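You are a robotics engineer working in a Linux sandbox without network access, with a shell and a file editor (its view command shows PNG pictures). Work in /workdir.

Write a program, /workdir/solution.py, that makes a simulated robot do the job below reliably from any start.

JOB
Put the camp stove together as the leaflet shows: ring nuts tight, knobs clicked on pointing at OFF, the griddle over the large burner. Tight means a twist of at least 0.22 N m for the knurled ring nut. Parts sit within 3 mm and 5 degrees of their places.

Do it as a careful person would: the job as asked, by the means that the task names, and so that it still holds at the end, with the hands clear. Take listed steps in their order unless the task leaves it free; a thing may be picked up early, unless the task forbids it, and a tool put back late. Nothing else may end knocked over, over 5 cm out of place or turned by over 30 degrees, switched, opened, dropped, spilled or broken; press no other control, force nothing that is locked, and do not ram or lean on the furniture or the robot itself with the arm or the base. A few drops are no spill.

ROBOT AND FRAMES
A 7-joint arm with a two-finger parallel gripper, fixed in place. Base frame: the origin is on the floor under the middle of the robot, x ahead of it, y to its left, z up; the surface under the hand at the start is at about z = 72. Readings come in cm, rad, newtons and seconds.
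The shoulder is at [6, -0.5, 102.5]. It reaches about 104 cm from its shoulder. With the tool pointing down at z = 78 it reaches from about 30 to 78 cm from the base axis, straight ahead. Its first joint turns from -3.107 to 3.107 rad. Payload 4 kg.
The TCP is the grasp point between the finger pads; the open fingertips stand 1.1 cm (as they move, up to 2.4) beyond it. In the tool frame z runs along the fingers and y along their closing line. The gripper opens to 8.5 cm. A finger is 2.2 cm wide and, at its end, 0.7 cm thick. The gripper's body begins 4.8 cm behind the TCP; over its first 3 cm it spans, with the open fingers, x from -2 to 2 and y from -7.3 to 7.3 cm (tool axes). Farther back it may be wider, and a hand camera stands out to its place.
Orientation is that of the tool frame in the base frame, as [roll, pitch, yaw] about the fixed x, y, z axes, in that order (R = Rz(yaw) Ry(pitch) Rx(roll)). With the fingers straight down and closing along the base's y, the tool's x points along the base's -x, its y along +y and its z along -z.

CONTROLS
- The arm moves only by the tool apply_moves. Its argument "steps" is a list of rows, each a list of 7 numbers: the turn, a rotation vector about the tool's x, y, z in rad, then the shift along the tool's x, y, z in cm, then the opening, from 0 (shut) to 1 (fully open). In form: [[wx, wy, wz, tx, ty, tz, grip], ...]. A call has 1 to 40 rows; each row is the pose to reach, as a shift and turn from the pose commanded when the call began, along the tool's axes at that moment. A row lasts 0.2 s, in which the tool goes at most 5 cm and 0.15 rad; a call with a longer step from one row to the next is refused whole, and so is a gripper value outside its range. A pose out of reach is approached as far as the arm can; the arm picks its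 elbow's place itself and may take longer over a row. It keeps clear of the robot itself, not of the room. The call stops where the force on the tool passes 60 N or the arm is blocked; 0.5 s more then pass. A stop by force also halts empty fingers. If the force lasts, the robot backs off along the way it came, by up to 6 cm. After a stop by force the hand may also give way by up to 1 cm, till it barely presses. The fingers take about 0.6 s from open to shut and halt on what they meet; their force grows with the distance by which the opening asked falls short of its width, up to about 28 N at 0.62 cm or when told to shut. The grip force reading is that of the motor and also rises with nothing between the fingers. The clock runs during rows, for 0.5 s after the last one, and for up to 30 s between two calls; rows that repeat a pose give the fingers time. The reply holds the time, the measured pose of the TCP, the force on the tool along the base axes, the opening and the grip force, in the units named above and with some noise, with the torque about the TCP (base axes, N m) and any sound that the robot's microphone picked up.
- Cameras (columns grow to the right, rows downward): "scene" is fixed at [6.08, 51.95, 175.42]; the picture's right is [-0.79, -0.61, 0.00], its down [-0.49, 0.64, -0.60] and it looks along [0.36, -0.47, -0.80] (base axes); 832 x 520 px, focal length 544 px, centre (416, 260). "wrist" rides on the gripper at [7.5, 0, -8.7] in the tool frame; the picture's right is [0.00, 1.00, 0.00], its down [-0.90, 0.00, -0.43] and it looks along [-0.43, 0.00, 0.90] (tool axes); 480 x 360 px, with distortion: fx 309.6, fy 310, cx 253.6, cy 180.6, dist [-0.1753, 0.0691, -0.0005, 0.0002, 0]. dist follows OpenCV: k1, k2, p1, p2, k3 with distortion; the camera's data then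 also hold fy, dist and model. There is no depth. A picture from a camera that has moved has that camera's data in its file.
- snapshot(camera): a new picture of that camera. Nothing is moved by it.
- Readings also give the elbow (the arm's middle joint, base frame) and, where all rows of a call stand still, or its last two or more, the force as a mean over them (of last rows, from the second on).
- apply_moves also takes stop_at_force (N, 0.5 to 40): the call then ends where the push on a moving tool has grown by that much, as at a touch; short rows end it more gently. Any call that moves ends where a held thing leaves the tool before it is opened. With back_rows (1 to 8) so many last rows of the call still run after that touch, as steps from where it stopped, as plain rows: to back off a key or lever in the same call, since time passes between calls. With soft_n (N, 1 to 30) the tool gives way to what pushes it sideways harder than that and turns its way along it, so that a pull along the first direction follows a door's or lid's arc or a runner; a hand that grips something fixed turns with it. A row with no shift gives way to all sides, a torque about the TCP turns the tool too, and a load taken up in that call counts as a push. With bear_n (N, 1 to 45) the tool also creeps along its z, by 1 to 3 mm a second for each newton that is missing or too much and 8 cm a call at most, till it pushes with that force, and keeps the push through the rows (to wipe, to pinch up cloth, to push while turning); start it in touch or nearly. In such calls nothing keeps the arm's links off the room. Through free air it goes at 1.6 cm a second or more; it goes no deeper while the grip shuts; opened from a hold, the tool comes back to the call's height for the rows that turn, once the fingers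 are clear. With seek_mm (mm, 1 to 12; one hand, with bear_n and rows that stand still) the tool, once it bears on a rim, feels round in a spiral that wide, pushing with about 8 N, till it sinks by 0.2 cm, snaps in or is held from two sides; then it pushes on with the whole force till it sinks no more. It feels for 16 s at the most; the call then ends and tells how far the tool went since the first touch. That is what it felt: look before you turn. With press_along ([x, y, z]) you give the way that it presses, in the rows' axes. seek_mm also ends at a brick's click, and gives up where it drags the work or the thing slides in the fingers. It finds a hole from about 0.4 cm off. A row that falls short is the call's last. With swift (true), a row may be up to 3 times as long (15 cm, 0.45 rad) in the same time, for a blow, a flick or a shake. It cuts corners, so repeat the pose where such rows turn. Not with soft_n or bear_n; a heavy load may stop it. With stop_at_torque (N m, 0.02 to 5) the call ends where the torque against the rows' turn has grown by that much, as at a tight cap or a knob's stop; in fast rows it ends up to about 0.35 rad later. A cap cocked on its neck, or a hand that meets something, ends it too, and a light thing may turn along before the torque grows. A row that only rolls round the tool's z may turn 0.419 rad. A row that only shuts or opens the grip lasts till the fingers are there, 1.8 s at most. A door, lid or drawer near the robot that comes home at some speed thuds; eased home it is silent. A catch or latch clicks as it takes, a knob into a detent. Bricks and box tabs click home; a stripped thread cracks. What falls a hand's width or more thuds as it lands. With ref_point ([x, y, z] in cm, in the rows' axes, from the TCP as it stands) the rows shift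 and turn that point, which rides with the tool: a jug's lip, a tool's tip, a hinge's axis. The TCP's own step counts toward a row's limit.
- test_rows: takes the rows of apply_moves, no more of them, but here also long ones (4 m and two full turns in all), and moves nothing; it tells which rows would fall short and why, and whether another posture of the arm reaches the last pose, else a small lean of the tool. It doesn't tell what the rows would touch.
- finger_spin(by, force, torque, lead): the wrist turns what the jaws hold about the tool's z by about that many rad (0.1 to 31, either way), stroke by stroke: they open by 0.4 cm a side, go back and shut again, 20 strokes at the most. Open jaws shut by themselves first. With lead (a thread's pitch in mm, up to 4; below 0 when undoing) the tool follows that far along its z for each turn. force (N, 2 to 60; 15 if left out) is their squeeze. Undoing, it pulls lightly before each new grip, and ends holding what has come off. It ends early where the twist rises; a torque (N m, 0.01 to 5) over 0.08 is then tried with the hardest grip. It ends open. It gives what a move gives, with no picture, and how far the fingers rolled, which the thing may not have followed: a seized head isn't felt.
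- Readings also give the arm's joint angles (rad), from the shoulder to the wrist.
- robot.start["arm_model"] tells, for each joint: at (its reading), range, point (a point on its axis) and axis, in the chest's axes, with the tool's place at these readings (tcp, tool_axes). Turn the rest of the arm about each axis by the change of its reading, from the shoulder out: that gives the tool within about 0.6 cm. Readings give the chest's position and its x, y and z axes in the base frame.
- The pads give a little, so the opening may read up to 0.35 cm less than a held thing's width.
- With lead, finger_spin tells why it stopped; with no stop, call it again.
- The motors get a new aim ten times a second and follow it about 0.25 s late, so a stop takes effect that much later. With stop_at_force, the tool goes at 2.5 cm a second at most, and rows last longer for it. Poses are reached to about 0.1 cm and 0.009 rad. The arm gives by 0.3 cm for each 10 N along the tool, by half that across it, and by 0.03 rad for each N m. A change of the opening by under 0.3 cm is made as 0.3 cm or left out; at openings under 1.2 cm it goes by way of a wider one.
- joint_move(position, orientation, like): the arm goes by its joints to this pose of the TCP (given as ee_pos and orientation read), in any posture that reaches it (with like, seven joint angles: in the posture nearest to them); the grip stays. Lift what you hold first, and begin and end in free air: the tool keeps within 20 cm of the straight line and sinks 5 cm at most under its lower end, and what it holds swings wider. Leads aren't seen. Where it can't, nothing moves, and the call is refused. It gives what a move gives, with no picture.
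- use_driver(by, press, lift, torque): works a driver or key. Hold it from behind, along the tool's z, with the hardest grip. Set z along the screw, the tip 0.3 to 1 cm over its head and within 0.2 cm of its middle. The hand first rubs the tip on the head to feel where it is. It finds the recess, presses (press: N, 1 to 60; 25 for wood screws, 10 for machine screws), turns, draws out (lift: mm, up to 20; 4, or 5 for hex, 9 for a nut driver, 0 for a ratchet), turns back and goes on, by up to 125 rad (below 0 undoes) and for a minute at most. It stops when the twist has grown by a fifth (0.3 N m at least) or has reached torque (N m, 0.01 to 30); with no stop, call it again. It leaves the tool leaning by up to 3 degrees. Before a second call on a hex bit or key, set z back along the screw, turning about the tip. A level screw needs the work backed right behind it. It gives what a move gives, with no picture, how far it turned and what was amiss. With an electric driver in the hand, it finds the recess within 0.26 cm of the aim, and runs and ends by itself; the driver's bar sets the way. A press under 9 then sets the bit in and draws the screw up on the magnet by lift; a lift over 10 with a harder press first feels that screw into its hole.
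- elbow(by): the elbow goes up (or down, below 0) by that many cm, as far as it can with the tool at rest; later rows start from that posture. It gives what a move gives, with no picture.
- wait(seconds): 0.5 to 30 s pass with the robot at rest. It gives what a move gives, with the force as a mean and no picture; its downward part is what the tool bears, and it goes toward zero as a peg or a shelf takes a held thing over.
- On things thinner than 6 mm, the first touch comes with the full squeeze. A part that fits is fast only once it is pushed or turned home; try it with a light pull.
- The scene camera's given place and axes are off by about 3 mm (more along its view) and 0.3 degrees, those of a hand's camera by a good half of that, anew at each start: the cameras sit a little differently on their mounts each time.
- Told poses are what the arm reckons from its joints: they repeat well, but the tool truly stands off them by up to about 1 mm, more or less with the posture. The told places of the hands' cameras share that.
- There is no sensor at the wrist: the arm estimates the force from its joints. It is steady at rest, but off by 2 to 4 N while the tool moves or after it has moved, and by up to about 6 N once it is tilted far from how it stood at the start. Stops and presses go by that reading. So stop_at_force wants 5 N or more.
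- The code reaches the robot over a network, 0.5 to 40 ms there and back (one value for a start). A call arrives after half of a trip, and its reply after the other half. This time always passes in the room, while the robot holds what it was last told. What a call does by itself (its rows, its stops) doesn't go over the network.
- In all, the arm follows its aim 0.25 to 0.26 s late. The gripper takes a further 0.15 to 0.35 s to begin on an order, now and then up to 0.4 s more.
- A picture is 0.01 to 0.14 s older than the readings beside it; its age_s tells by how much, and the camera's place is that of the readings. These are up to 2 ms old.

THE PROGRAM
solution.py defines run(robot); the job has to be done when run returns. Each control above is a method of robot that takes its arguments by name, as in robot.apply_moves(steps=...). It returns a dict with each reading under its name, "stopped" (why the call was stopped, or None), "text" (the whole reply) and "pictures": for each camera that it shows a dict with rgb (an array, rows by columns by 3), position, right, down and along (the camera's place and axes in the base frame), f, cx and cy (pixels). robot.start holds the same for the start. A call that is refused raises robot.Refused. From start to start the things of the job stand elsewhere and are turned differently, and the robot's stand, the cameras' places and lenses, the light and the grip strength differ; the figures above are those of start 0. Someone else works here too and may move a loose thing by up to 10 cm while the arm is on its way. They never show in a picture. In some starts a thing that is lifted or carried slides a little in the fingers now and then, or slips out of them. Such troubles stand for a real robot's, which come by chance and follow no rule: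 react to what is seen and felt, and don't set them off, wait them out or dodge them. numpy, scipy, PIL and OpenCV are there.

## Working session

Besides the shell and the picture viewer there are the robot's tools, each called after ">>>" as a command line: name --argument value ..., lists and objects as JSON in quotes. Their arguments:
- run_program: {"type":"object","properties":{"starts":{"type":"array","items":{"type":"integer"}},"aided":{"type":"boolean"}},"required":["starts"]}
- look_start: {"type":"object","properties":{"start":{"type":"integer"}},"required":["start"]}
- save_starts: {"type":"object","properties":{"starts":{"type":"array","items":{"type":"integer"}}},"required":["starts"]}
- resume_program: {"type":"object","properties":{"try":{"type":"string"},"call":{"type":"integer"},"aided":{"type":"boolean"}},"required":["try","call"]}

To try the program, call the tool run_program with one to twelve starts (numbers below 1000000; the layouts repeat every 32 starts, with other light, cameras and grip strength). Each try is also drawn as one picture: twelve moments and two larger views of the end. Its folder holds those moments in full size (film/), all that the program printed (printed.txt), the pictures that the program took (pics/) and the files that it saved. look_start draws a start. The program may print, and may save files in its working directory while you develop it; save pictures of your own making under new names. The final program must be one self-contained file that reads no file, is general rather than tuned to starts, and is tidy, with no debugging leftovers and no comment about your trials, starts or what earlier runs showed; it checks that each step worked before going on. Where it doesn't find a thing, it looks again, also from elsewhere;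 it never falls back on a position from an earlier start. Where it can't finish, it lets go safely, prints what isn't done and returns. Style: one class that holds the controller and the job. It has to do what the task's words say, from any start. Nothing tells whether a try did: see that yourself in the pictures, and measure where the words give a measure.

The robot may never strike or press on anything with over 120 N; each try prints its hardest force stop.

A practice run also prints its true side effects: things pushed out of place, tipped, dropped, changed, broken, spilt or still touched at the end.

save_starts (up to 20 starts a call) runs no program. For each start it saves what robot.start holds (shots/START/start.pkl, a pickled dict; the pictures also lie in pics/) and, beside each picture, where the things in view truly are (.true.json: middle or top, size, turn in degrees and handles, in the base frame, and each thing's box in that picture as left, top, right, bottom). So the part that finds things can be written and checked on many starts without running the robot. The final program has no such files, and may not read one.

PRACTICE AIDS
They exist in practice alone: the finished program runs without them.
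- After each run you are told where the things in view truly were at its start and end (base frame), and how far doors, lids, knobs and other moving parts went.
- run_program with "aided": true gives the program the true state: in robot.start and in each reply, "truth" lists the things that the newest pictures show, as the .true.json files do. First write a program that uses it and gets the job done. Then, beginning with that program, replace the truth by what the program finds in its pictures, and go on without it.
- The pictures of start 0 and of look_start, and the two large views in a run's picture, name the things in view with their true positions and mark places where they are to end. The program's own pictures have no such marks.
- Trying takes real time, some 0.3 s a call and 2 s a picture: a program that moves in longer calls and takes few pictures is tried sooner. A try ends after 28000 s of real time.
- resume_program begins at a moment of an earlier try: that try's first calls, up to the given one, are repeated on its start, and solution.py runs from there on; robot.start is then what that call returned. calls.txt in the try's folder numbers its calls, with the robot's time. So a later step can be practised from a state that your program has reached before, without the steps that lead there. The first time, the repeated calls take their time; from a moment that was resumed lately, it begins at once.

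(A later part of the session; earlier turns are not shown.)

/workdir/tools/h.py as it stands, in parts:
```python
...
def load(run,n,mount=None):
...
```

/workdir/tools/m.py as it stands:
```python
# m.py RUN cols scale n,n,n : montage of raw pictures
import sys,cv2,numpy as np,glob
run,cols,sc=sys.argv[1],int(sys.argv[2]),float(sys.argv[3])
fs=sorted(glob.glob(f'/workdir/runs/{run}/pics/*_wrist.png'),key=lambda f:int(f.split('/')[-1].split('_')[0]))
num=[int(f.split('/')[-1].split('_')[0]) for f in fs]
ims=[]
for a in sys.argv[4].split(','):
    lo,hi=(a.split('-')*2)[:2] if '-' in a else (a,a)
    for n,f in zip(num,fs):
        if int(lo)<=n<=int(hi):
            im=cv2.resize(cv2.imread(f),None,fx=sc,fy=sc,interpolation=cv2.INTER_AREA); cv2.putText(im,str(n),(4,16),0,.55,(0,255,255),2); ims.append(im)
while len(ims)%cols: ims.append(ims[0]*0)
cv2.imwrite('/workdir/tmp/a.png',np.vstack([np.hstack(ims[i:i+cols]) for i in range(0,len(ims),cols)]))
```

View /workdir/tmp/a217.png

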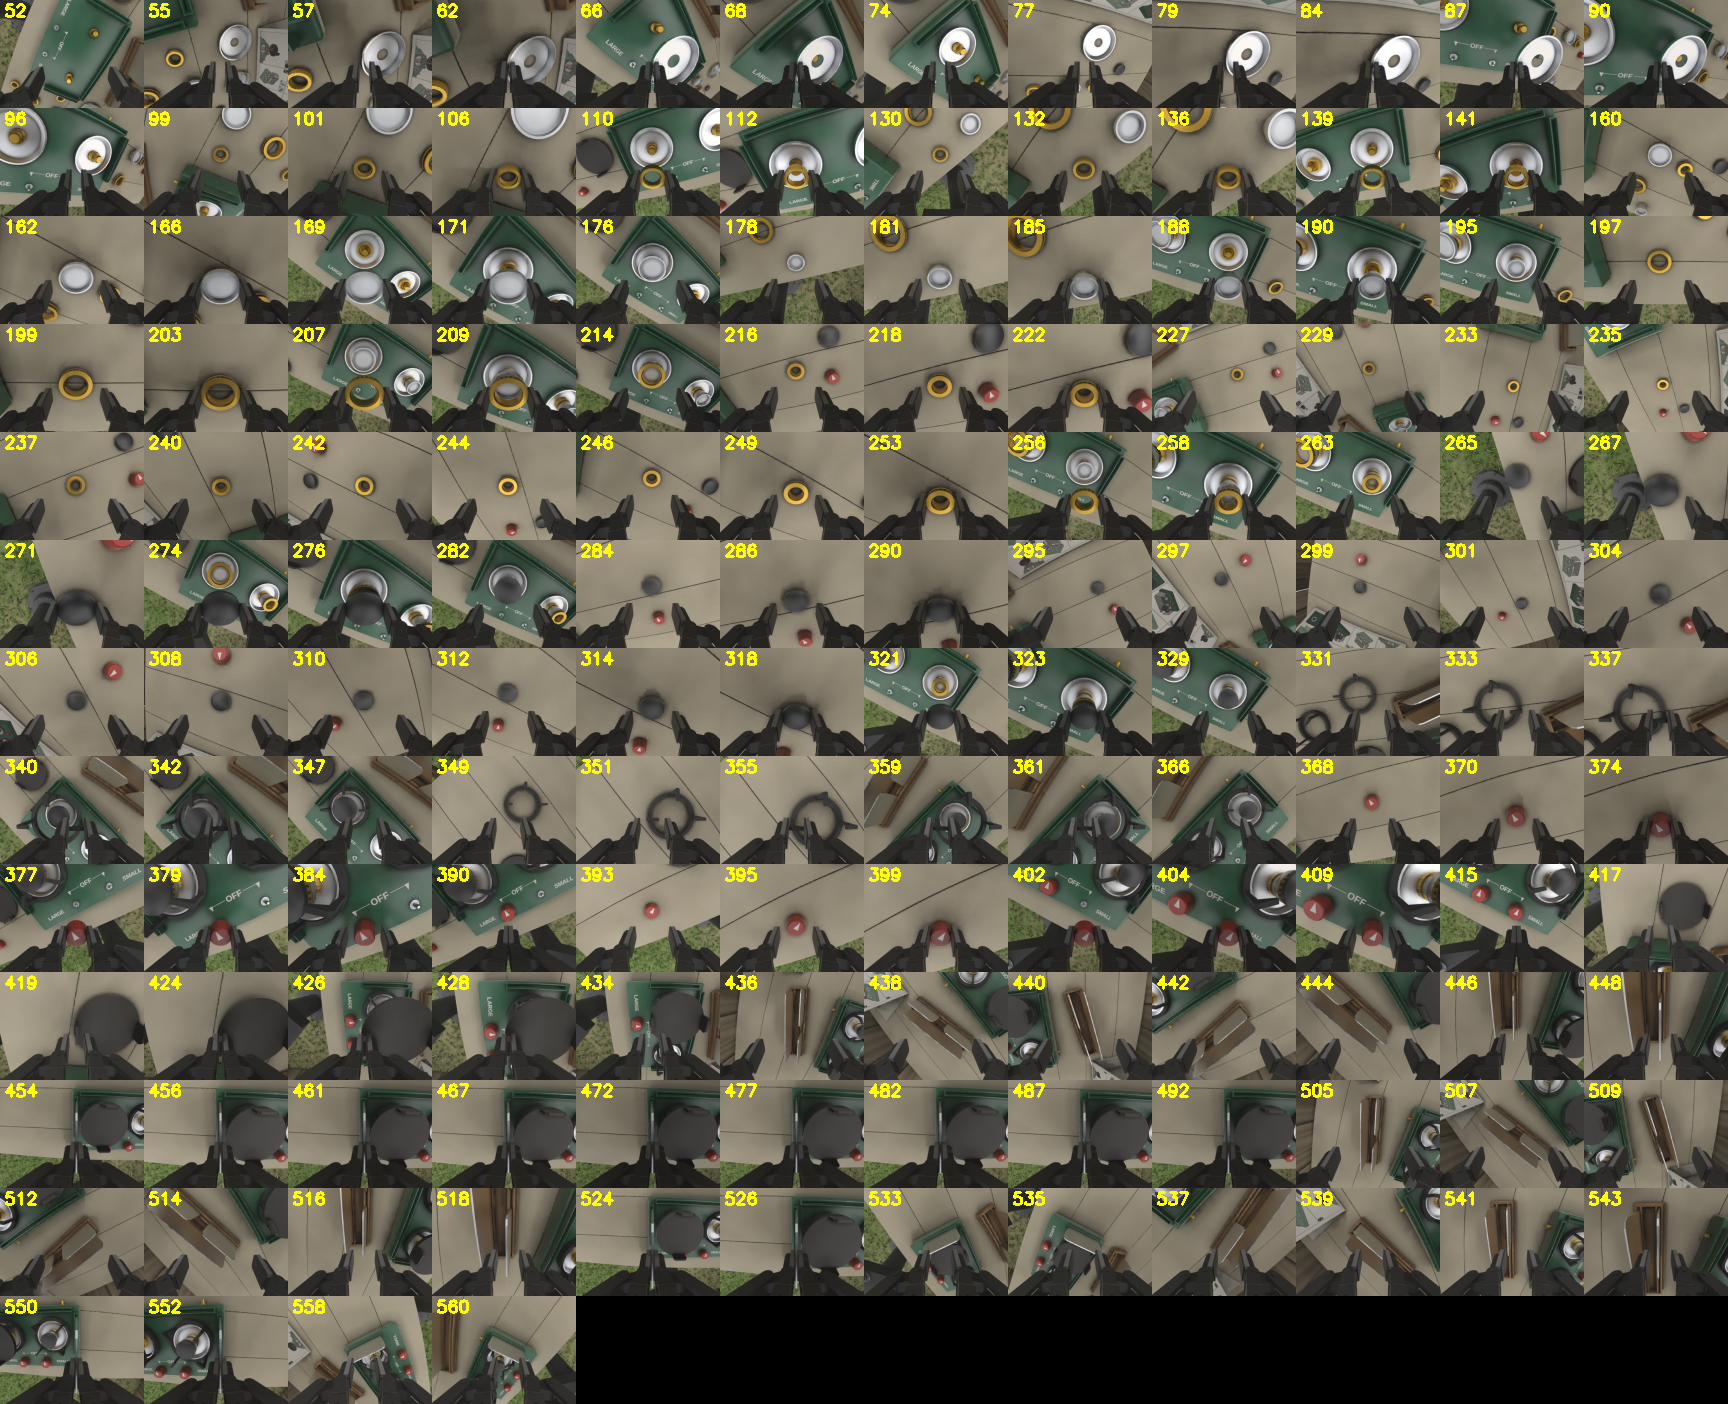

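View /workdir/tmp/a220.png

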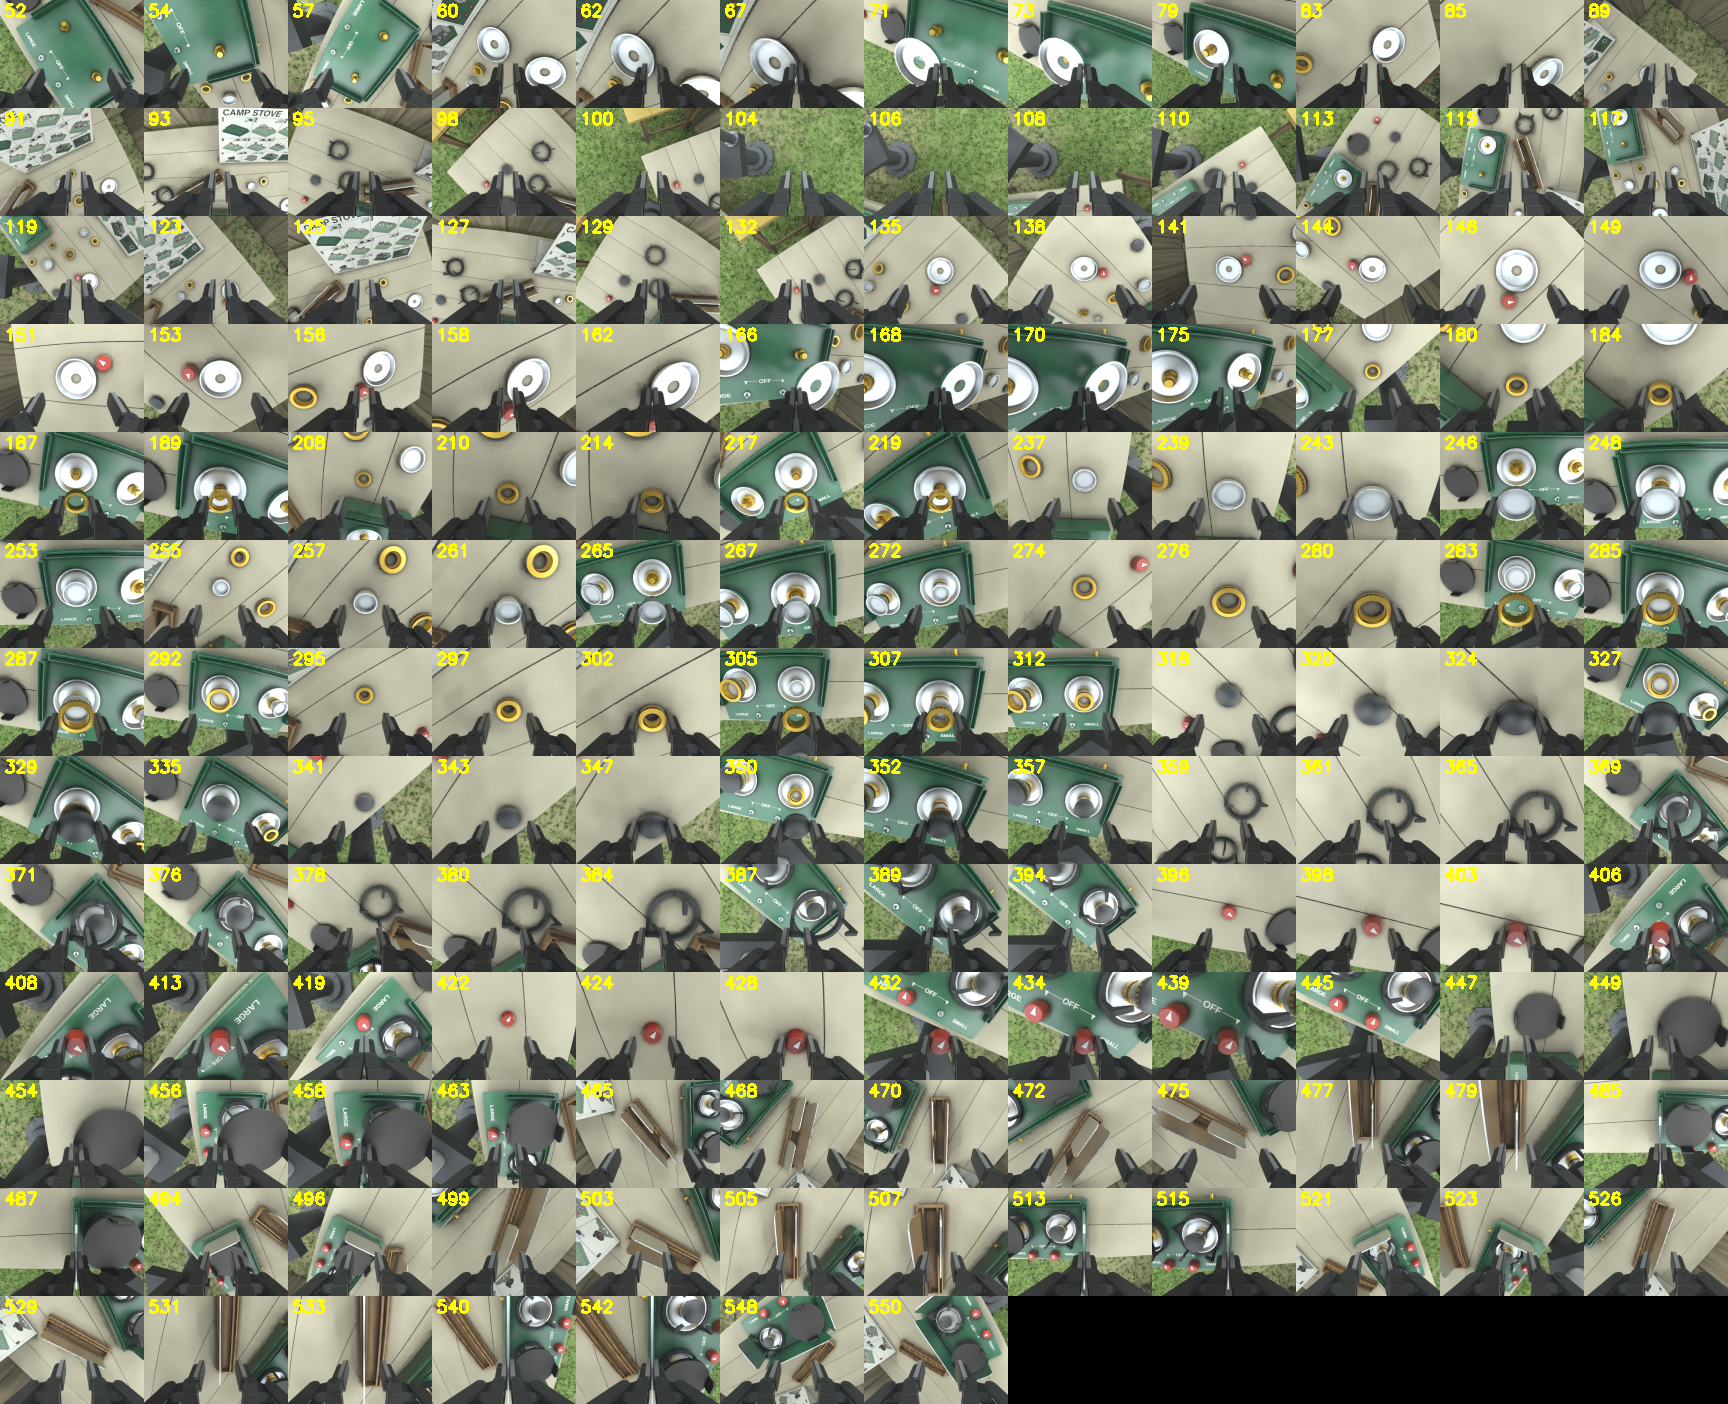

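View /workdir/tmp/a225.png

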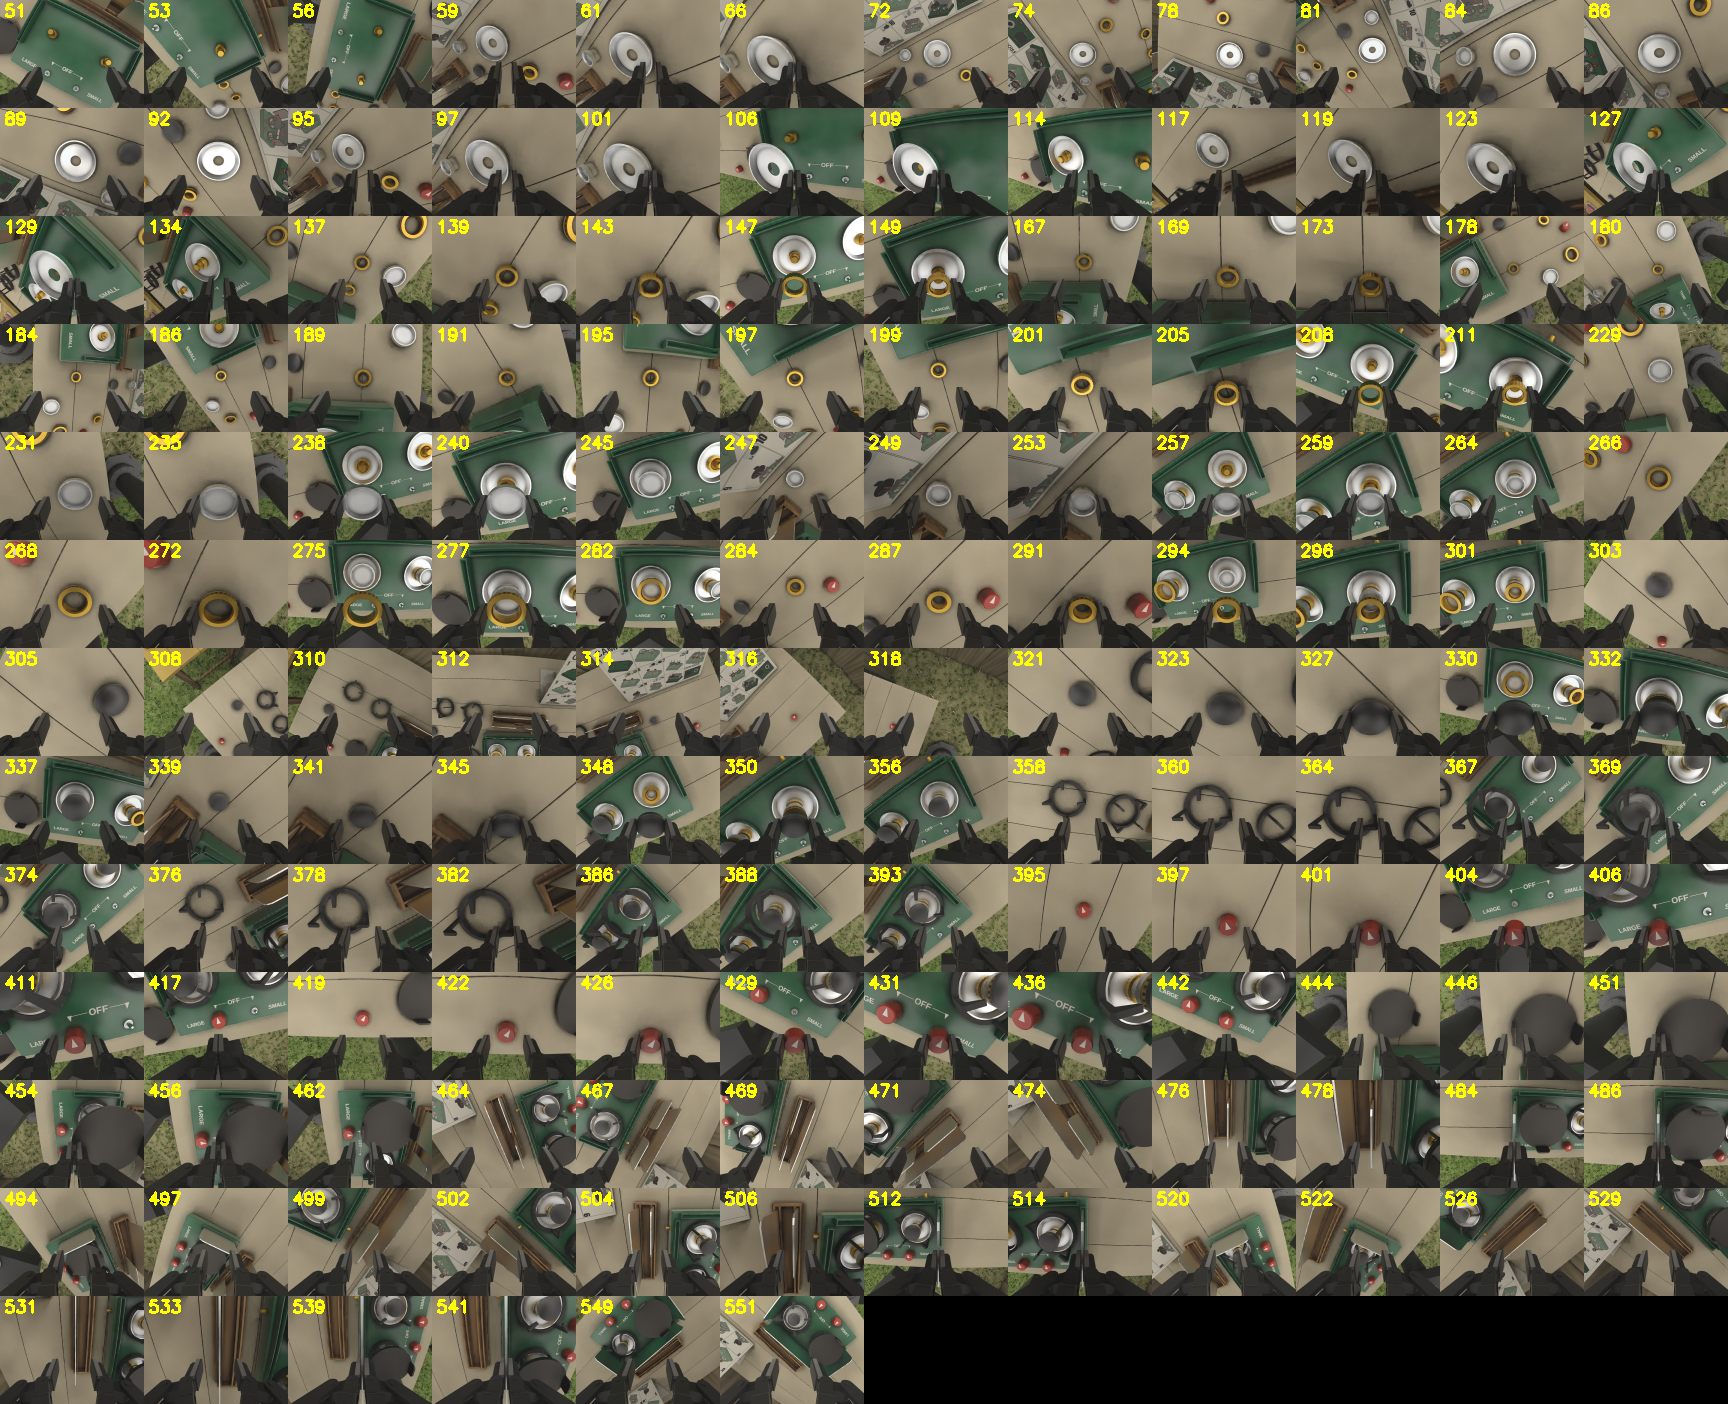

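```bash
cd /workdir && python3 tools/m.py 051_start219 14 0.24 50-600 && cp tmp/a.png tmp/a219.png && python3 tools/m.py 051_start227 14 0.24 50-600 && cp tmp/a.png tmp/a227.png; for s in 217 218 219 220 221 222 223 224 225 226 227 228; do echo $s $(grep -c snapshot runs/051_start$s/calls.txt); done
```

```text
217 175
218 146
219 155
220 169
221 139
222 140
223 141
224 141
225 168
226 138
227 153
228 138
```

View /workdir/tmp/a219.png

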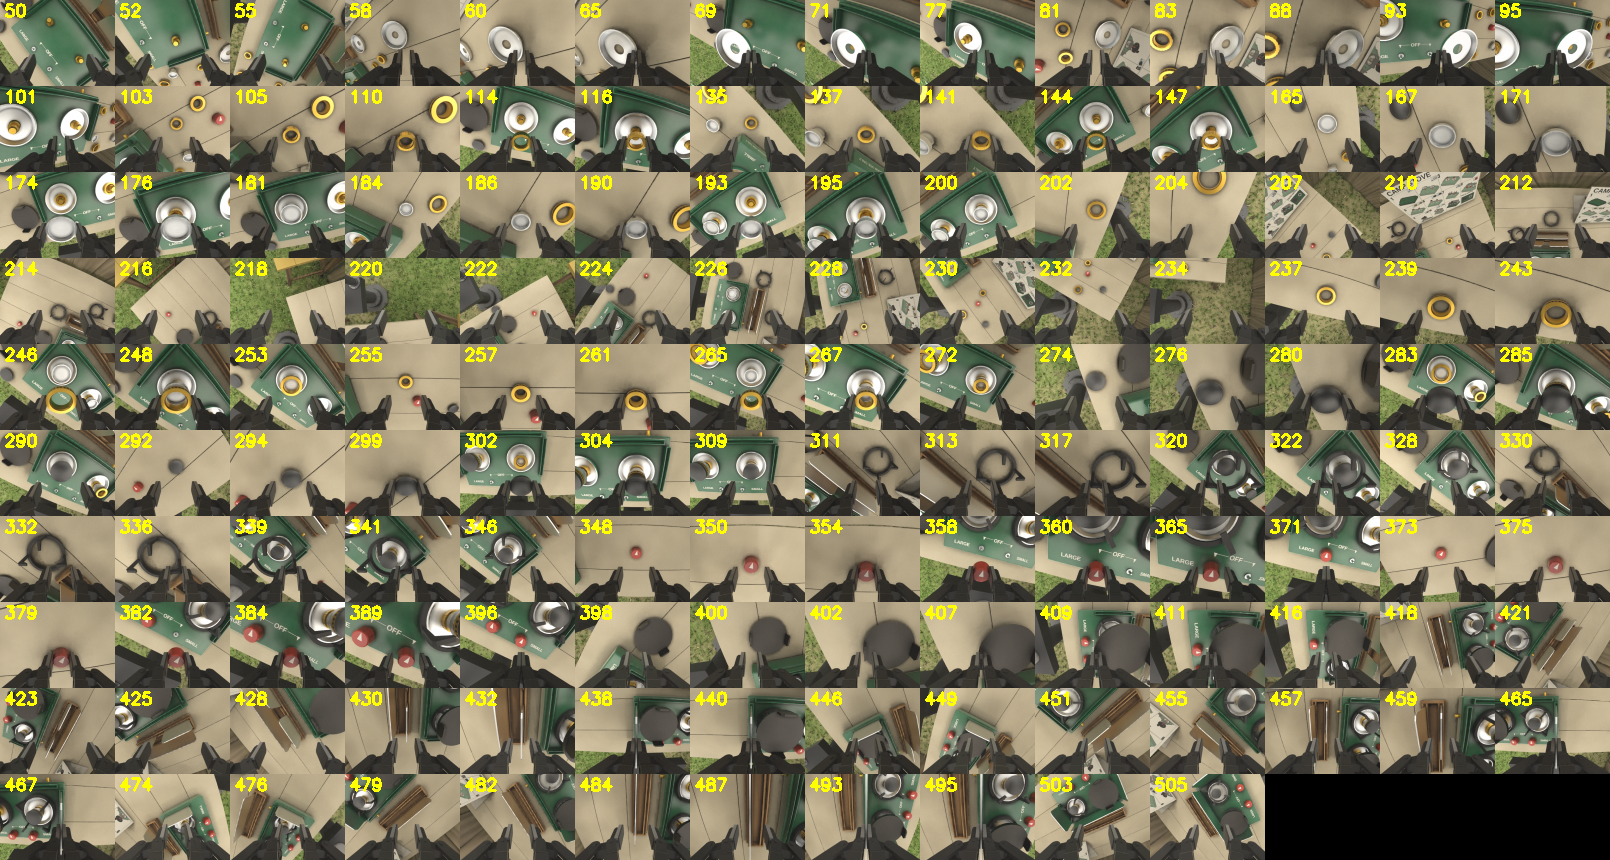

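View /workdir/tmp/a227.png

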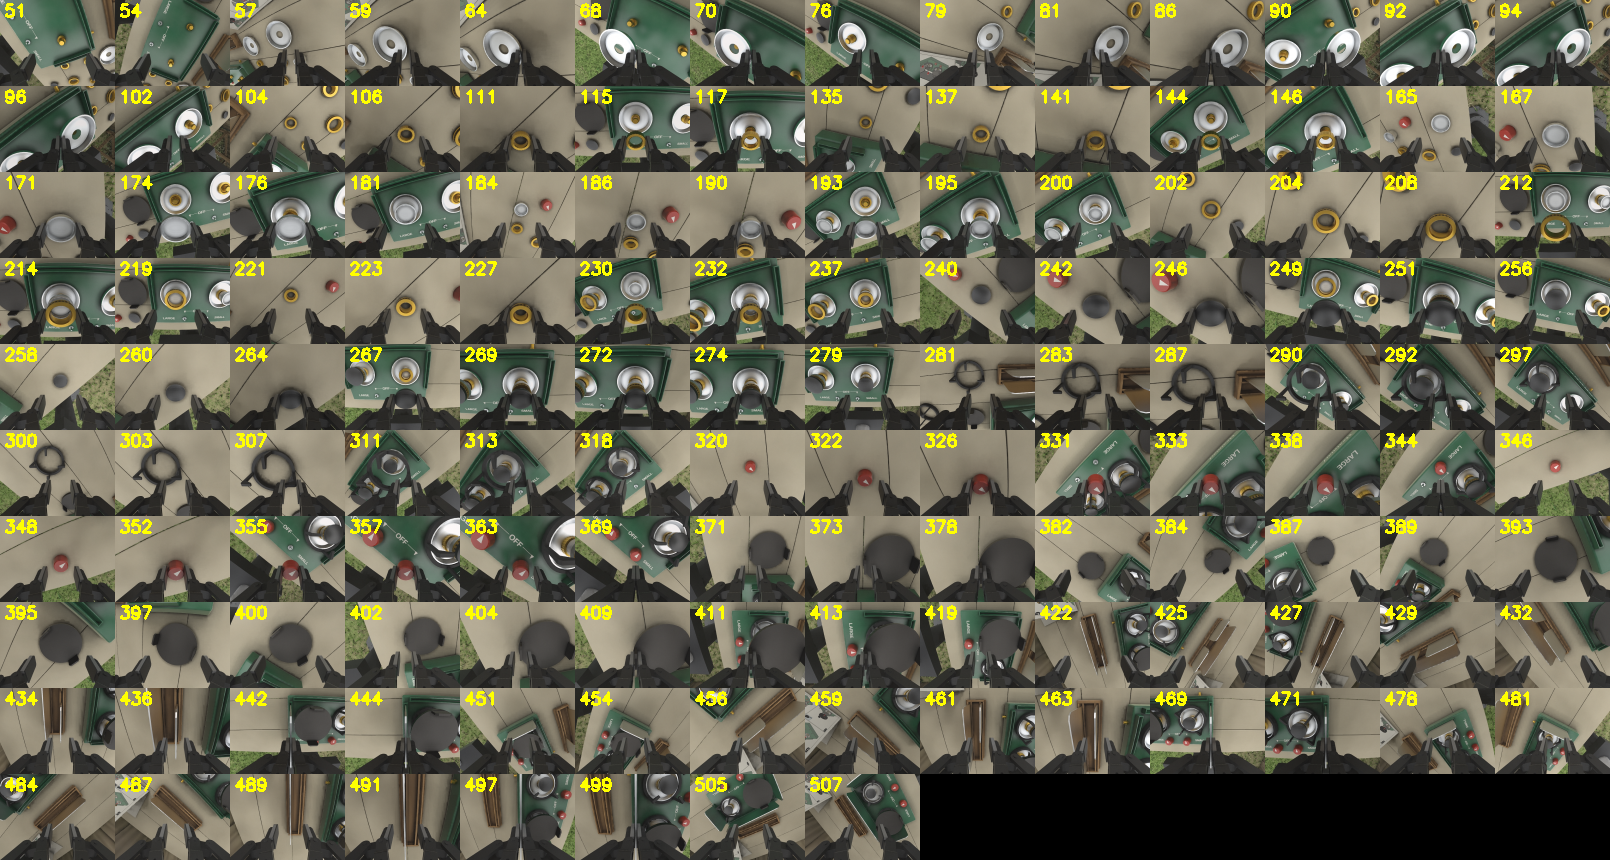

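```bash
cd /workdir && cat tools/dbg.py && cat tools/base.py && cat tools/raw.py && grep -n -i -E "shield|SLOT|channel" src/[1-4]*.py | head -60
```

```text
# ================================================================== PRACTICE WRAPPER (not in the final file)
import pickle as _pk, time as _tm, io as _io, sys as _sys, base64 as _b64, traceback as _tb
np.set_printoptions(precision=2, suppress=True, linewidth=200)
_KINDS = {k.name: k for k in ROUND_KINDS + [SHORT_SHIELD, LONG_SHIELD]}
_G = SimpleNamespace(n=0, t=0.0, meta={}, job=None, truth=[], stack=[], fits=[])
_RESUME = None
_SKIP = False
class _P(_pk.Pickler):
    def persistent_id(self, o):
        return o.name if isinstance(o, SimpleNamespace) and any(o is k for k in _KINDS.values()) else None
class _U(_pk.Unpickler):
    def persistent_load(self, n): return _KINDS[n]
def _strip(p): return SimpleNamespace(**{k: v for k, v in vars(p).items() if k != 'views'})
def _state(j):
    d = {k: v for k, v in vars(j).items() if k not in ('robot', 'steps', 'survey', 'hints')}
    d['shields'], d['fitted'] = ([_strip(p) for p in d[k]] for k in ('shields', 'fitted'))
    if j.held is not None: d['held'] = SimpleNamespace(**{**vars(j.held), 'part': _strip(j.held.part)})
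    b = _io.BytesIO(); _P(b).dump(d); return b.getvalue()
_LOG = open('log.txt', 'w', buffering=1); _SHORT = []
def _log(*a):
    print(f'[{_G.n:4d} {_G.t:6.1f}]', *a, file=_LOG)
    if a[0] in ('MISHAP in', 'CRASH', 'SKIP', 'REFUSED'): _SHORT.append(f'{_G.n} s{len(_G.job.fitted)} ' + ' '.join(map(str, a[:4]))[:110])
def _d(a, b):
    m = inverse(a) @ b
    return f'{m[:3,3]} {np.degrees(rotvec_of(m)).round(1)}'
class _Robot:
    def __init__(s, r): s.r = r; s.start = r.start; s.Refused = r.Refused
    def __getattr__(s, name):
        f = getattr(s.r, name)
        def call(**kw):
            try: r = f(**kw)
            except s.r.Refused as e:
                _log('REFUSED', name, str(e)[:200]); raise
            _G.n += 1; _G.t = r.get('time', _G.t)
            if name == 'snapshot':
                j = _G.job; _G.truth = r.get('truth') or []
                _G.meta[_G.n] = dict(tool=j.tool, width=j.width, mount=j.mount, where='/'.join(_G.stack), truth=_G.truth, state=_state(j) if j.leaflet is not None else None)
            else:
                st = r.get('stopped'); _G.last = r
                _G.meta.setdefault('calls', []).append((_G.n, name, '/'.join(_G.stack), r.get('ee_pos'), r.get('orientation'), r.get('joint angles'), r.get('ft_force'), st))
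                if st and 'left the tool' in st: _log('SLIP', _G.job.held and _G.job.held.kind.name, 'tool', r['ee_pos'], 'since grip %.1f' % (_G.t - _G.grip[0]), 'moved', np.array(r['ee_pos']) - _G.grip[1])
                if _G.job.held is None: _G.grip = _G.t, np.array(r['ee_pos'])
                if st and 'as much as was asked' not in st: _log('STOP', name, st[:260], 'w', r.get('width'), 'F', r.get('ft_force'))
                if r.get('heard'): _log('HEARD', r['heard'], '/'.join(_G.stack))
                if any('out of reach' in k for k in r): _log('OUT OF REACH', '/'.join(_G.stack), r['ee_pos'], r['joint angles'])
                if name in ('elbow', 'joint_move'): _log('  ' + name, _G.meta['calls'][-2:][0][5], r['joint angles'], np.array(r['ee_pos']) - _G.meta['calls'][-2:][0][3])
                if name == 'finger_spin': _log('spin', r.get('fingers rolled'), r['ee_pos'], r['torque'], 'w', r['width'], 'q', r['joint angles'])
            return r
        return call
def _true(kind, pose):
    key = {'ring nut': 'nut', 'griddle': 'griddle'}.get(kind.name, kind.name)
    c = [t for t in _G.truth if key in t['name']]
    if not c: return ''
    t = min(c, key=lambda t: np.hypot(*(np.array(t['centre'][:2]) - pose[:2, 3])))
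    return f"TRUE d{np.array(t['centre'])-carry(pose, UP*kind.height/2)} tilt {t['tilt']} yaw {t['yaw']}/{math.degrees(yaw_of(pose)):.0f}"
_fit = fit
def fit(views, outline, pose, *a, **k):
    f = _fit(views, outline, pose, *a, **k); f.start = pose; _G.fits.append(f); return f
def _fs(f): return f'm{f.match:.2f} s{f.seen:.2f} {_d(f.start, f.pose)}'
def _wrap(name, after=None):
    f = getattr(StoveAssembler, name, None)
    if f is None: return
    def g(self, *a, **k):
        _G.stack.append(name); n0 = len(_G.fits); t0 = _tm.process_time()
        before = SimpleNamespace(held=None if self.held is None else self.held.pose, arg=getattr(a[0], 'pose', None) if a else None)
        try: r = f(self, *a, **k)
        except RuntimeError as e:
            if not getattr(e, 'told', 0): _log('MISHAP in', '/'.join(_G.stack), ':', e, '|', [_fs(x) for x in _G.fits[n0:][-2:]]); _log('   last', _G.last.get('stopped'), 'F', _G.last.get('ft_force'), 'T', _G.last.get('torque'), 'w', self.width, 'miss', _d(_G.goal, self.tool), 'q', self.joints); e.told = 1
            raise
        finally: _G.stack.pop()
        if after: after(self, a, r, _G.fits[n0:], before, _tm.process_time() - t0)
        return r
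    setattr(StoveAssembler, name, g)
def _pol(p): v = to_polar(p); return f'r{v[0]:.0f} az{math.degrees(v[1]):.0f} roll{v[3]:.2f} lean{np.degrees(v[4:]).round()}'
def _survey(j, a, r, F, b, dt):
    _log('survey cpu %.0f' % dt, 'stove', j.stove[:3, 3], round(math.degrees(yaw_of(j.stove)), 1), 'mount', _d(np.eye(4), j.mount), 'rack', j.rack[:2, 3], round(math.degrees(yaw_of(j.rack))), 'leaflet', j.leaflet[:2, 3], round(math.degrees(yaw_of(j.leaflet))))
    L = j.loose_parts(); _log('   ', len(L), [(p.kind.name, *p.pose[:2, 3].round(1).tolist()) for p in L])
_wrap('survey', _survey)
for _n in ('find_stove', 'find_rack', 'find_leaflet'): _wrap(_n, lambda j, a, r, F, b, dt, n=_n: _log(n, np.array([f.match * f.seen ** .5 for f in F[:8]])))
_agree = agreement
def agreement(views, outline, poses, blur):
    r = _agree(views, outline, poses, blur)
    if len(poses) == 169 and _G.stack[-1:] == ['find_rack']: _log('  gap %.2f' % (r.max() / len(views)))
    return r
_wrap('calibrate', lambda j, a, r, F, b, dt: _log('calibrate', [round(f.match, 2) for f in F[-3:]]))
_wrap('plan', lambda j, a, r, F, b, dt: _log('  plan', _pol(a[0].pose @ r.pose), 'room %.2f' % clearance(a[0].pose @ r.pose, hand_spheres(r.opening), j.solids([a[0]])), 'cpu %.1f' % dt))
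_wrap('confirm', lambda j, a, r, F, b, dt: F and _log('  confirm', f'm{max(f.match for f in F[-5:]):.2f} s{F[-1].seen:.2f}', _d(b.arg, a[0].pose), _true(a[0].kind, a[0].pose)))
_wrap('measure_shield', lambda j, a, r, F, b, dt: _log('  shield', _pol(j.tool), _fs(F[-1]), _d(a[1], a[0].pose), _true(a[0].kind, a[0].pose)))
_wrap('pick', lambda j, a, r, F, b, dt: _log('  picked w', j.width, [round(f.match, 2) for f in F[-2:]], 'vs plan', _d(j.held.grasp.held, j.held.pose), 'free', _d(j.held.pose, getattr(j.held, 'seen', j.held).pose)))
_wrap('check_hold', lambda j, a, r, F, b, dt: _log('  hold', 'SLID' if not alike(j.held.pose, b.held, 1e-3, 1) else '', ' | '.join(f'm{f.match:.2f}'  for f in F), _d(b.held, j.held.pose) if j.held.pose is not b.held else '', 'w', j.width, _true(j.held.kind, j.tool @ j.held.pose)))
_wrap('follow_stove', lambda j, a, r, F, b, dt: _log('  follow', _pol(j.tool), ' | '.join(_fs(f) for f in F[-2:])))
_wrap('press_down', lambda j, a, r, F, b, dt: _log('  press', a[1], 'gap %.2f' % r[0], 'xy', (j.tool - a[0])[:2, 3], 'stopped' if r[1]['stopped'] else 'no stop', r[1]['ft_force']))
_wrap('point_knob', lambda j, a, r, F, b, dt: _log('  knob error', [('%.1f' % math.degrees(wrap(yaw_of(a[0]) - yaw_of(f.pose))), 'm%.2f' % f.match) for f in F]))
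_wrap('sits_at', lambda j, a, r, F, b, dt: _log('  seat', r, ' | '.join(_fs(f) for f in F[-3:]), _true(a[0].kind, a[1])))
_hunt = hunt
def hunt(views, kind, *a):
    fs = _hunt(views, kind, *a); f = max(fs, key=lambda f: f.match, default=None)
    _log('  stray hunt', kind.name, f and 'm%.2f t%.0f %s' % (f.match, math.degrees(tilt_of(f.pose)), (f.pose @ kind.middle)[:3, 3]), f and _true(kind, f.pose)); return fs
_wrap('plan_rest', lambda j, a, r, F, b, dt: _log('  rest', _pol(r), 'part tilt %.0f' % math.degrees(tilt_of(r @ j.held.pose)), 'cpu %.1f' % dt))
for _n in ('put_on', 'tighten', 'recover', 'find', 'look_at', 'sweep', 'set_down', 'find_stray', 'find_shield', 'unwind', 'lower', 'click_on'): _wrap(_n)
_send = StoveAssembler.send
def _sd(self, poses, **k): _G.goal = poses[-1]; return _send(self, poses, **k)
StoveAssembler.send = _sd
_fit_part = StoveAssembler.fit_part
def _fp(self, step):
    _log('STEP', len(self.fitted), step.kind.name)
    _G.meta[f'step{len(self.fitted)}'] = (_G.n, _state(self)); _pk.dump(_G.meta, open('meta.pkl', 'wb'))
    try: return _fit_part(self, step)
    except RuntimeError as e:
        if not _SKIP: raise
        _log('SKIP', step.kind.name, e); self.fitted.append(SimpleNamespace(kind=step.kind, pose=self.stove @ step.seat))
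StoveAssembler.fit_part = _fp
def run(robot):
    j = _G.job = StoveAssembler(_Robot(robot))
    if _RESUME:
        _G.n = _RESUME[0]; vars(j).update(_U(_io.BytesIO(_b64.b64decode(_RESUME[1]))).load())
        j.survey = lambda: None; j.read(robot.start); j.aim = j.tool
        global leaflet_steps
        rest = leaflet_steps()[len(j.fitted):][:_RESUME[2]]; leaflet_steps = lambda: rest
    try: j.run()
    except Exception: _log('CRASH', _tb.format_exc()[-90:]); _tb.print_exc(file=_LOG)
    _log('END fitted', len(j.fitted), 'cpu %.0f' % _tm.process_time())
    print(*_SHORT[:5], f'fitted {len(j.fitted)}, {len(_SHORT)} notes', sep='\n')
    _pk.dump(_G.meta, open('meta.pkl', 'wb'))
import math, pickle, time
import numpy as np, cv2
from scipy.spatial.transform import Rotation as Rot

def Rz(a): return Rot.from_euler('z',a).as_matrix()
def Ry(a): return Rot.from_euler('y',a).as_matrix()
def wrap(a): return (a+math.pi)%(2*math.pi)-math.pi
DOWN=np.diag([1.,-1.,-1.])
AXIS=np.array([6.,0.])
def tool_rot(yaw,tilt=0.):
    "fingers down, camera side toward yaw; tilt leans the tips toward the camera side"
    return Rz(yaw)@Ry(-tilt)@DOWN
def azim(p): return math.atan2(p[1]-AXIS[1],p[0]-AXIS[0])
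def split(R):
    z=R[:,2]; ax=np.cross([0,0,-1.],z); n=np.linalg.norm(ax)
    lean=ax/n*math.atan2(n,-z[2]) if n>1e-9 else np.zeros(3)
    R0=Rot.from_rotvec(-lean).as_matrix()@R
    return math.atan2(R0[1,0],R0[0,0]),lean
CAM_P=np.array([7.5,0,-8.7])
class Base:
    def __init__(s,robot):
        s.robot=robot; s.take(robot.start); s.grip=1. ; s.n=0
    def take(s,r):
        s.r=r
        if 'ee_pos' in r:
            s.p=np.array(r['ee_pos'],float); s.R=Rot.from_euler('xyz',r['orientation']).as_matrix(); s.q=r['joint angles']
        return r
    def row(s,p,R): return [float(v) for v in [*Rot.from_matrix(s.R.T@R).as_rotvec(),*(s.R.T@(p-s.p)),s.grip]]
    def path(s,p,R,step,turn,polar):
        y0,l0=split(s.R); y1,l1=split(R); a0,a1=azim(s.p),azim(p)
        r0,r1=np.linalg.norm(s.p[:2]-AXIS),np.linalg.norm(p[:2]-AXIS)
        if polar:
            k0=s.q[6]+wrap(y0-a0-s.q[6]); k1=wrap(y1-a1); dy=k1-k0+a1-a0
        else: dy=wrap(y1-y0)
        L=math.hypot(max(r0,r1)*(a1-a0),math.hypot(r1-r0,p[2]-s.p[2])) if polar else np.linalg.norm(p-s.p)
        n=max(1,math.ceil(L/step),math.ceil((abs(dy)+np.linalg.norm(l1-l0))/turn))
        out=[]
        for t in np.arange(1,n+1)/n:
            pk=s.p+(p-s.p)*t
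            if polar:
                a=a0+(a1-a0)*t; pk[:2]=AXIS+(r0+(r1-r0)*t)*np.array([math.cos(a),math.sin(a)])
            out.append((pk,Rot.from_rotvec(l0+(l1-l0)*t).as_matrix()@tool_rot(y0+dy*t)))
        return out
    def go(s,p=None,R=None,g=None,step=4.5,turn=0.14,hold=0,polar=False,**kw):
        p=s.p if p is None else np.array(p,float); R=s.R if R is None else R
        if g is not None: s.grip=g
        while True:
            rows=[s.row(*x) for x in s.path(p,R,step,turn,polar)]; rows+=[rows[-1]]*hold
            r=s.take(s.robot.apply_moves(steps=rows[:40],**kw))
            if len(rows)<=40 or r['stopped']: return r
    def travel(s,p,R,z=92):
        p=np.array(p,float)
        if s.p[2]<z-.5: s.go([*s.p[:2],z])
        s.go([*p[:2],max(z,p[2])],R,polar=True)
        r=s.go(p,R)
        e=np.linalg.norm(s.p-p)
        if e>.4: print('short by',e,s.q,r['text'][-300:])
        return r
    def snap(s,name=None,cam='wrist'):
        r=s.robot.snapshot(camera=cam)
        pic=r['pictures'][cam]
        s.n+=1
        rec=dict(pic=pic,p=s.p.copy(),R=s.R.copy(),truth=r.get('truth'),name=name,width=s.r.get('width'))
        pickle.dump(rec,open(f'v_{s.n:03d}_{name}.pkl','wb'))
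        cv2.imwrite(f'v_{s.n:03d}_{name}.png',pic['rgb'][...,::-1])
        return r
    def look(s,target,roll,pitch,dist,name=None,z=92):
        "camera axis through target; pitch = angle of the camera axis from straight down"
        R=tool_rot(azim(target)+roll,math.atan2(.4303,.9027)-pitch)
        al=R@np.array([-.4303,0,.9027])
        p=np.array(target)-al*dist-R@CAM_P
        s.travel(p,R,z)
        return s.snap(name)
    def say(s,tag=''):
        r=s.r
        print(tag,'t',r['time'],'p',r['ee_pos'],'o',r['orientation'],'F',r['ft_force'],'T',r['torque'],'w',r['width'],r['finger_force'],'stop',r['stopped'],{k:v for k,v in r.items() if k not in ('stopped','text','time','ee_pos','orientation','ft_force','torque','width','finger_force','joint angles','elbow','chest position','chest axes','pictures','truth','arm_model',"joints allow a turn about the tool's z of")})
    def err(s,p,R): return np.round((s.p-p)*10,2).tolist(),np.round(Rot.from_matrix(s.R@R.T).as_rotvec()*1000,1).tolist()
    def settle(s,p,R,n=4,tol=.025,log=False):
        for i in range(n):
            if log: print('   settle',s.err(p,R))
            if np.linalg.norm(s.p-p)<tol and Rot.from_matrix(s.R@R.T).magnitude()<.004: break
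            s.go(p,R)
def tip(w): return 2.41-5.5+math.sqrt(5.5**2-((w-1.3)/2)**2)
def Rx(a): return Rot.from_euler('x',a).as_matrix()
exec(open('/workdir/tools/h.py').read())
def pics(run): 
    fs=[f for f in glob.glob(f'/workdir/runs/{run}/pics/*.png') if not os.path.basename(f).startswith('000_')]
    return sorted(fs,key=lambda f:int(os.path.basename(f).split('_')[0]))
def picture(f):
    p=json.load(open(f[:-3]+'json')); p['rgb']=np.ascontiguousarray(cv2.imread(f)[...,::-1]); return p
CAM=np.eye(4); CAM[:3,:3]=np.array([[0,1,0],[-math.cos(CAMERA_SLANT),0,-math.sin(CAMERA_SLANT)],[-math.sin(CAMERA_SLANT),0,math.cos(CAMERA_SLANT)]]).T; CAM[:3,3]=CAMERA_IN_HAND
def rawview(run,n,mount=np.eye(4),width=8.5):
    p=picture(f'/workdir/runs/{run}/pics/{n:03d}_wrist.png'); v=make_view(p,mount); v.raw=p['rgb']; v.tool=v.told@inverse(CAM)
    for h in finger_hulls(width): blank_out(v,carry(v.tool,h))
    return v
def surveyed(run):
    f=f'/workdir/tmp/sv_{run}.pkl'
    j=StoveAssembler(Fake())
    if os.path.exists(f): vars(j).update(_U(open(f,'rb')).load()); return j
    it=iter(pics(run))
    def look():
        g=next(it); return rawview(run,int(os.path.basename(g).split('_')[0]),j.mount)
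    j.look=look; j.travel=lambda *a,**k: None; j.unwind=lambda: None; j.look_at=lambda *a,**k: look()
    j.robot=SimpleNamespace(snapshot=lambda camera: {'pictures':{'scene':picture(next(it))}})
    j.survey()
    class P(pickle.Pickler):
        def persistent_id(self,o): return o.name if isinstance(o,SimpleNamespace) and any(o is k for k in KINDS.values()) else None
    P(open(f,'wb')).dump({k:v for k,v in vars(j).items() if k not in ('robot','look','travel','unwind','look_at','hints')})
    return j
src/20_outlines.py:60:def shield_outline(length):
src/20_outlines.py:112:def shield_kind(size, length):
src/20_outlines.py:113:    return SimpleNamespace(name=f'{size} wind shield', family='shield', radius=length / 2, height=10.0,
src/20_outlines.py:114:                           symmetry=2, outline=shield_outline(length))
src/20_outlines.py:132:SHORT_SHIELD, LONG_SHIELD = shield_kind('short', 11.0), shield_kind('long', 25.0)
src/20_outlines.py:145:RACK_SLOTS = ((SHORT_SHIELD, shift(-7.35, -2.1, 1.0)), (SHORT_SHIELD, shift(7.35, -2.1, 1.0)),
src/20_outlines.py:146:              (LONG_SHIELD, shift(0.0, 2.1, 1.0)))
src/20_outlines.py:147:SLOT_DEPTH = 1.8
src/30_vision.py:205:    channel = np.log(sample(view.rgb, pixels) + 8) @ np.float32(CONTRASTS[kind.colour]) * clear
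src/30_vision.py:214:        means.append(cv2.filter2D(channel, -1, zone) / (share + 1e-6))
src/32_strays.py:65:    rivals = [other for other in others if other.kind.family != 'shield' and other.kind.colour == kind.colour]
src/35_fixtures.py:28:def find_patch(mosaic, channel, half):
src/35_fixtures.py:29:    """The pose on the table, good to half a turn, of the rectangle that stands out most in a channel."""
src/35_fixtures.py:36:        score = cv2.filter2D(np.float32(channel * mosaic.known), -1, kernel, borderType=cv2.BORDER_CONSTANT)
src/40_space.py:116:    if kind.family == 'shield':
src/40_space.py:130:    """The shield channels and the spindles."""
src/40_space.py:167:    if kind.family == 'shield':
src/45_steps.py:37:def shield_grasps(kind):
src/45_steps.py:38:    """Pinches of a shield's top edge; pads that lean tip the shield about its foot, into line."""
src/45_steps.py:39:    opening, most = (3.0, 4) if kind is SHORT_SHIELD else (4.4, 8)
src/45_steps.py:96:    if part.kind.family == 'shield':
src/45_steps.py:97:        return shield_grasps(part.kind)
src/45_steps.py:115:    crosswise, slotted = [-PI / 2, PI / 2], {'force': 12.0, 'slack': SLOT_DEPTH - 0.5}
src/45_steps.py:125:        *(step_of(SHORT_SHIELD, (x, 1.9), 0.0, 2.7, None, crosswise, **slotted) for x in (-14.0, 14.0)),
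src/45_steps.py:126:        step_of(LONG_SHIELD, (0.0, 8.7), 0.0, 2.7, None, [0.0, PI], **slotted)]
```

```bash
cd /workdir && ls runs | sed 's/_start.*//' | uniq -c | tail -15 && tail -25 runs/048_start205/printed.txt && python3 - <<'E'
import json,glob
f=sorted(glob.glob('shots/2000/pics/*scene.true.json')+glob.glob('shots/2000/*scene.true.json'))[0]
d=json.load(open(f))
print(type(d))
for t in (d if isinstance(d,list) else d.get('things',d)):
    s=json.dumps(t)
    if 'shield' in s or 'stove' in s: print(s[:600])
E
```

```text
     12 037
      1 038
      3 039
      4 040
      3 041
     12 042
     12 043
      1 044
     12 045
      1 046
      1 047
     12 048
      1 049
      3 050
     12 051
<class 'dict'>
{"name": "camp stove body", "centre": [34.7, 28.0, 75.9], "size": [30.0, 21.2, 7.9], "yaw": 135.0, "tilt": 0, "foot_top_z": [72.0, 79.9], "box": [380, 225, 532, 371]}
{"name": "short wind shield", "centre": [41.8, 46.8, 78.0], "size": [11.0, 0.2, 10.0], "yaw": -54.0, "tilt": 2, "foot_top_z": [73.0, 83.0], "box": [347, 246, 386, 302]}
{"name": "short wind shield", "centre": [50.4, 34.7, 78.0], "size": [11.0, 0.2, 10.0], "yaw": -54.0, "tilt": 2, "foot_top_z": [73.0, 83.0], "box": [396, 208, 431, 261]}
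{"name": "long wind shield", "centre": [49.6, 43.2, 78.0], "size": [25.0, 0.2, 10.0], "yaw": -54.0, "tilt": 2, "foot_top_z": [73.0, 83.0], "box": [334, 200, 416, 290]}
```

```bash
cd /workdir && grep -n -A14 "STEP 15" runs/048_start205/log.txt | cut -c1-220; sed -n 55,70p src/20_outlines.py; sed -n 128,140p src/40_space.py
```

```text
def repeated(outline, times):
    return np.vstack([placed(turn(z=2 * PI * k / times), outline) for k in range(times)])


def shield_outline(length):
    half, corner = length / 2, 1.2
    edges = [line((corner - half, y, 10), (half - corner, y, 10)) for y in (-0.11, 0.11)]
    for x in (-half, half):
        for side in (-1, 1):
            y = 0.11 * side
            edges.append(line((x, y, 2.5), (x, y, 10 - corner), (0, -side, 0)))
    return np.vstack(edges)


def resting_poses(profile, middle):

def deck_solids(stove):
    """The shield channels and the spindles."""
    return [box(stove @ shift(y=8.7), 13.1, 0.7, 0.0, 1.8),
            *(box(stove @ shift(x, 1.9), 0.7, 6.1, 0.0, 1.8) for x in (-14.0, 14.0)),
            *(tube(stove @ shift(*at), 0.7, 1.4) for at in SPINDLES)]


def near(solids, pose):
    """The solids that a hand working at the pose could touch."""
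    return [solid for solid in solids if apart(solid.pose, pose) < 30 + max(solid.half)]

grep: runs/048_start205/log.txt: No such file or directory
```

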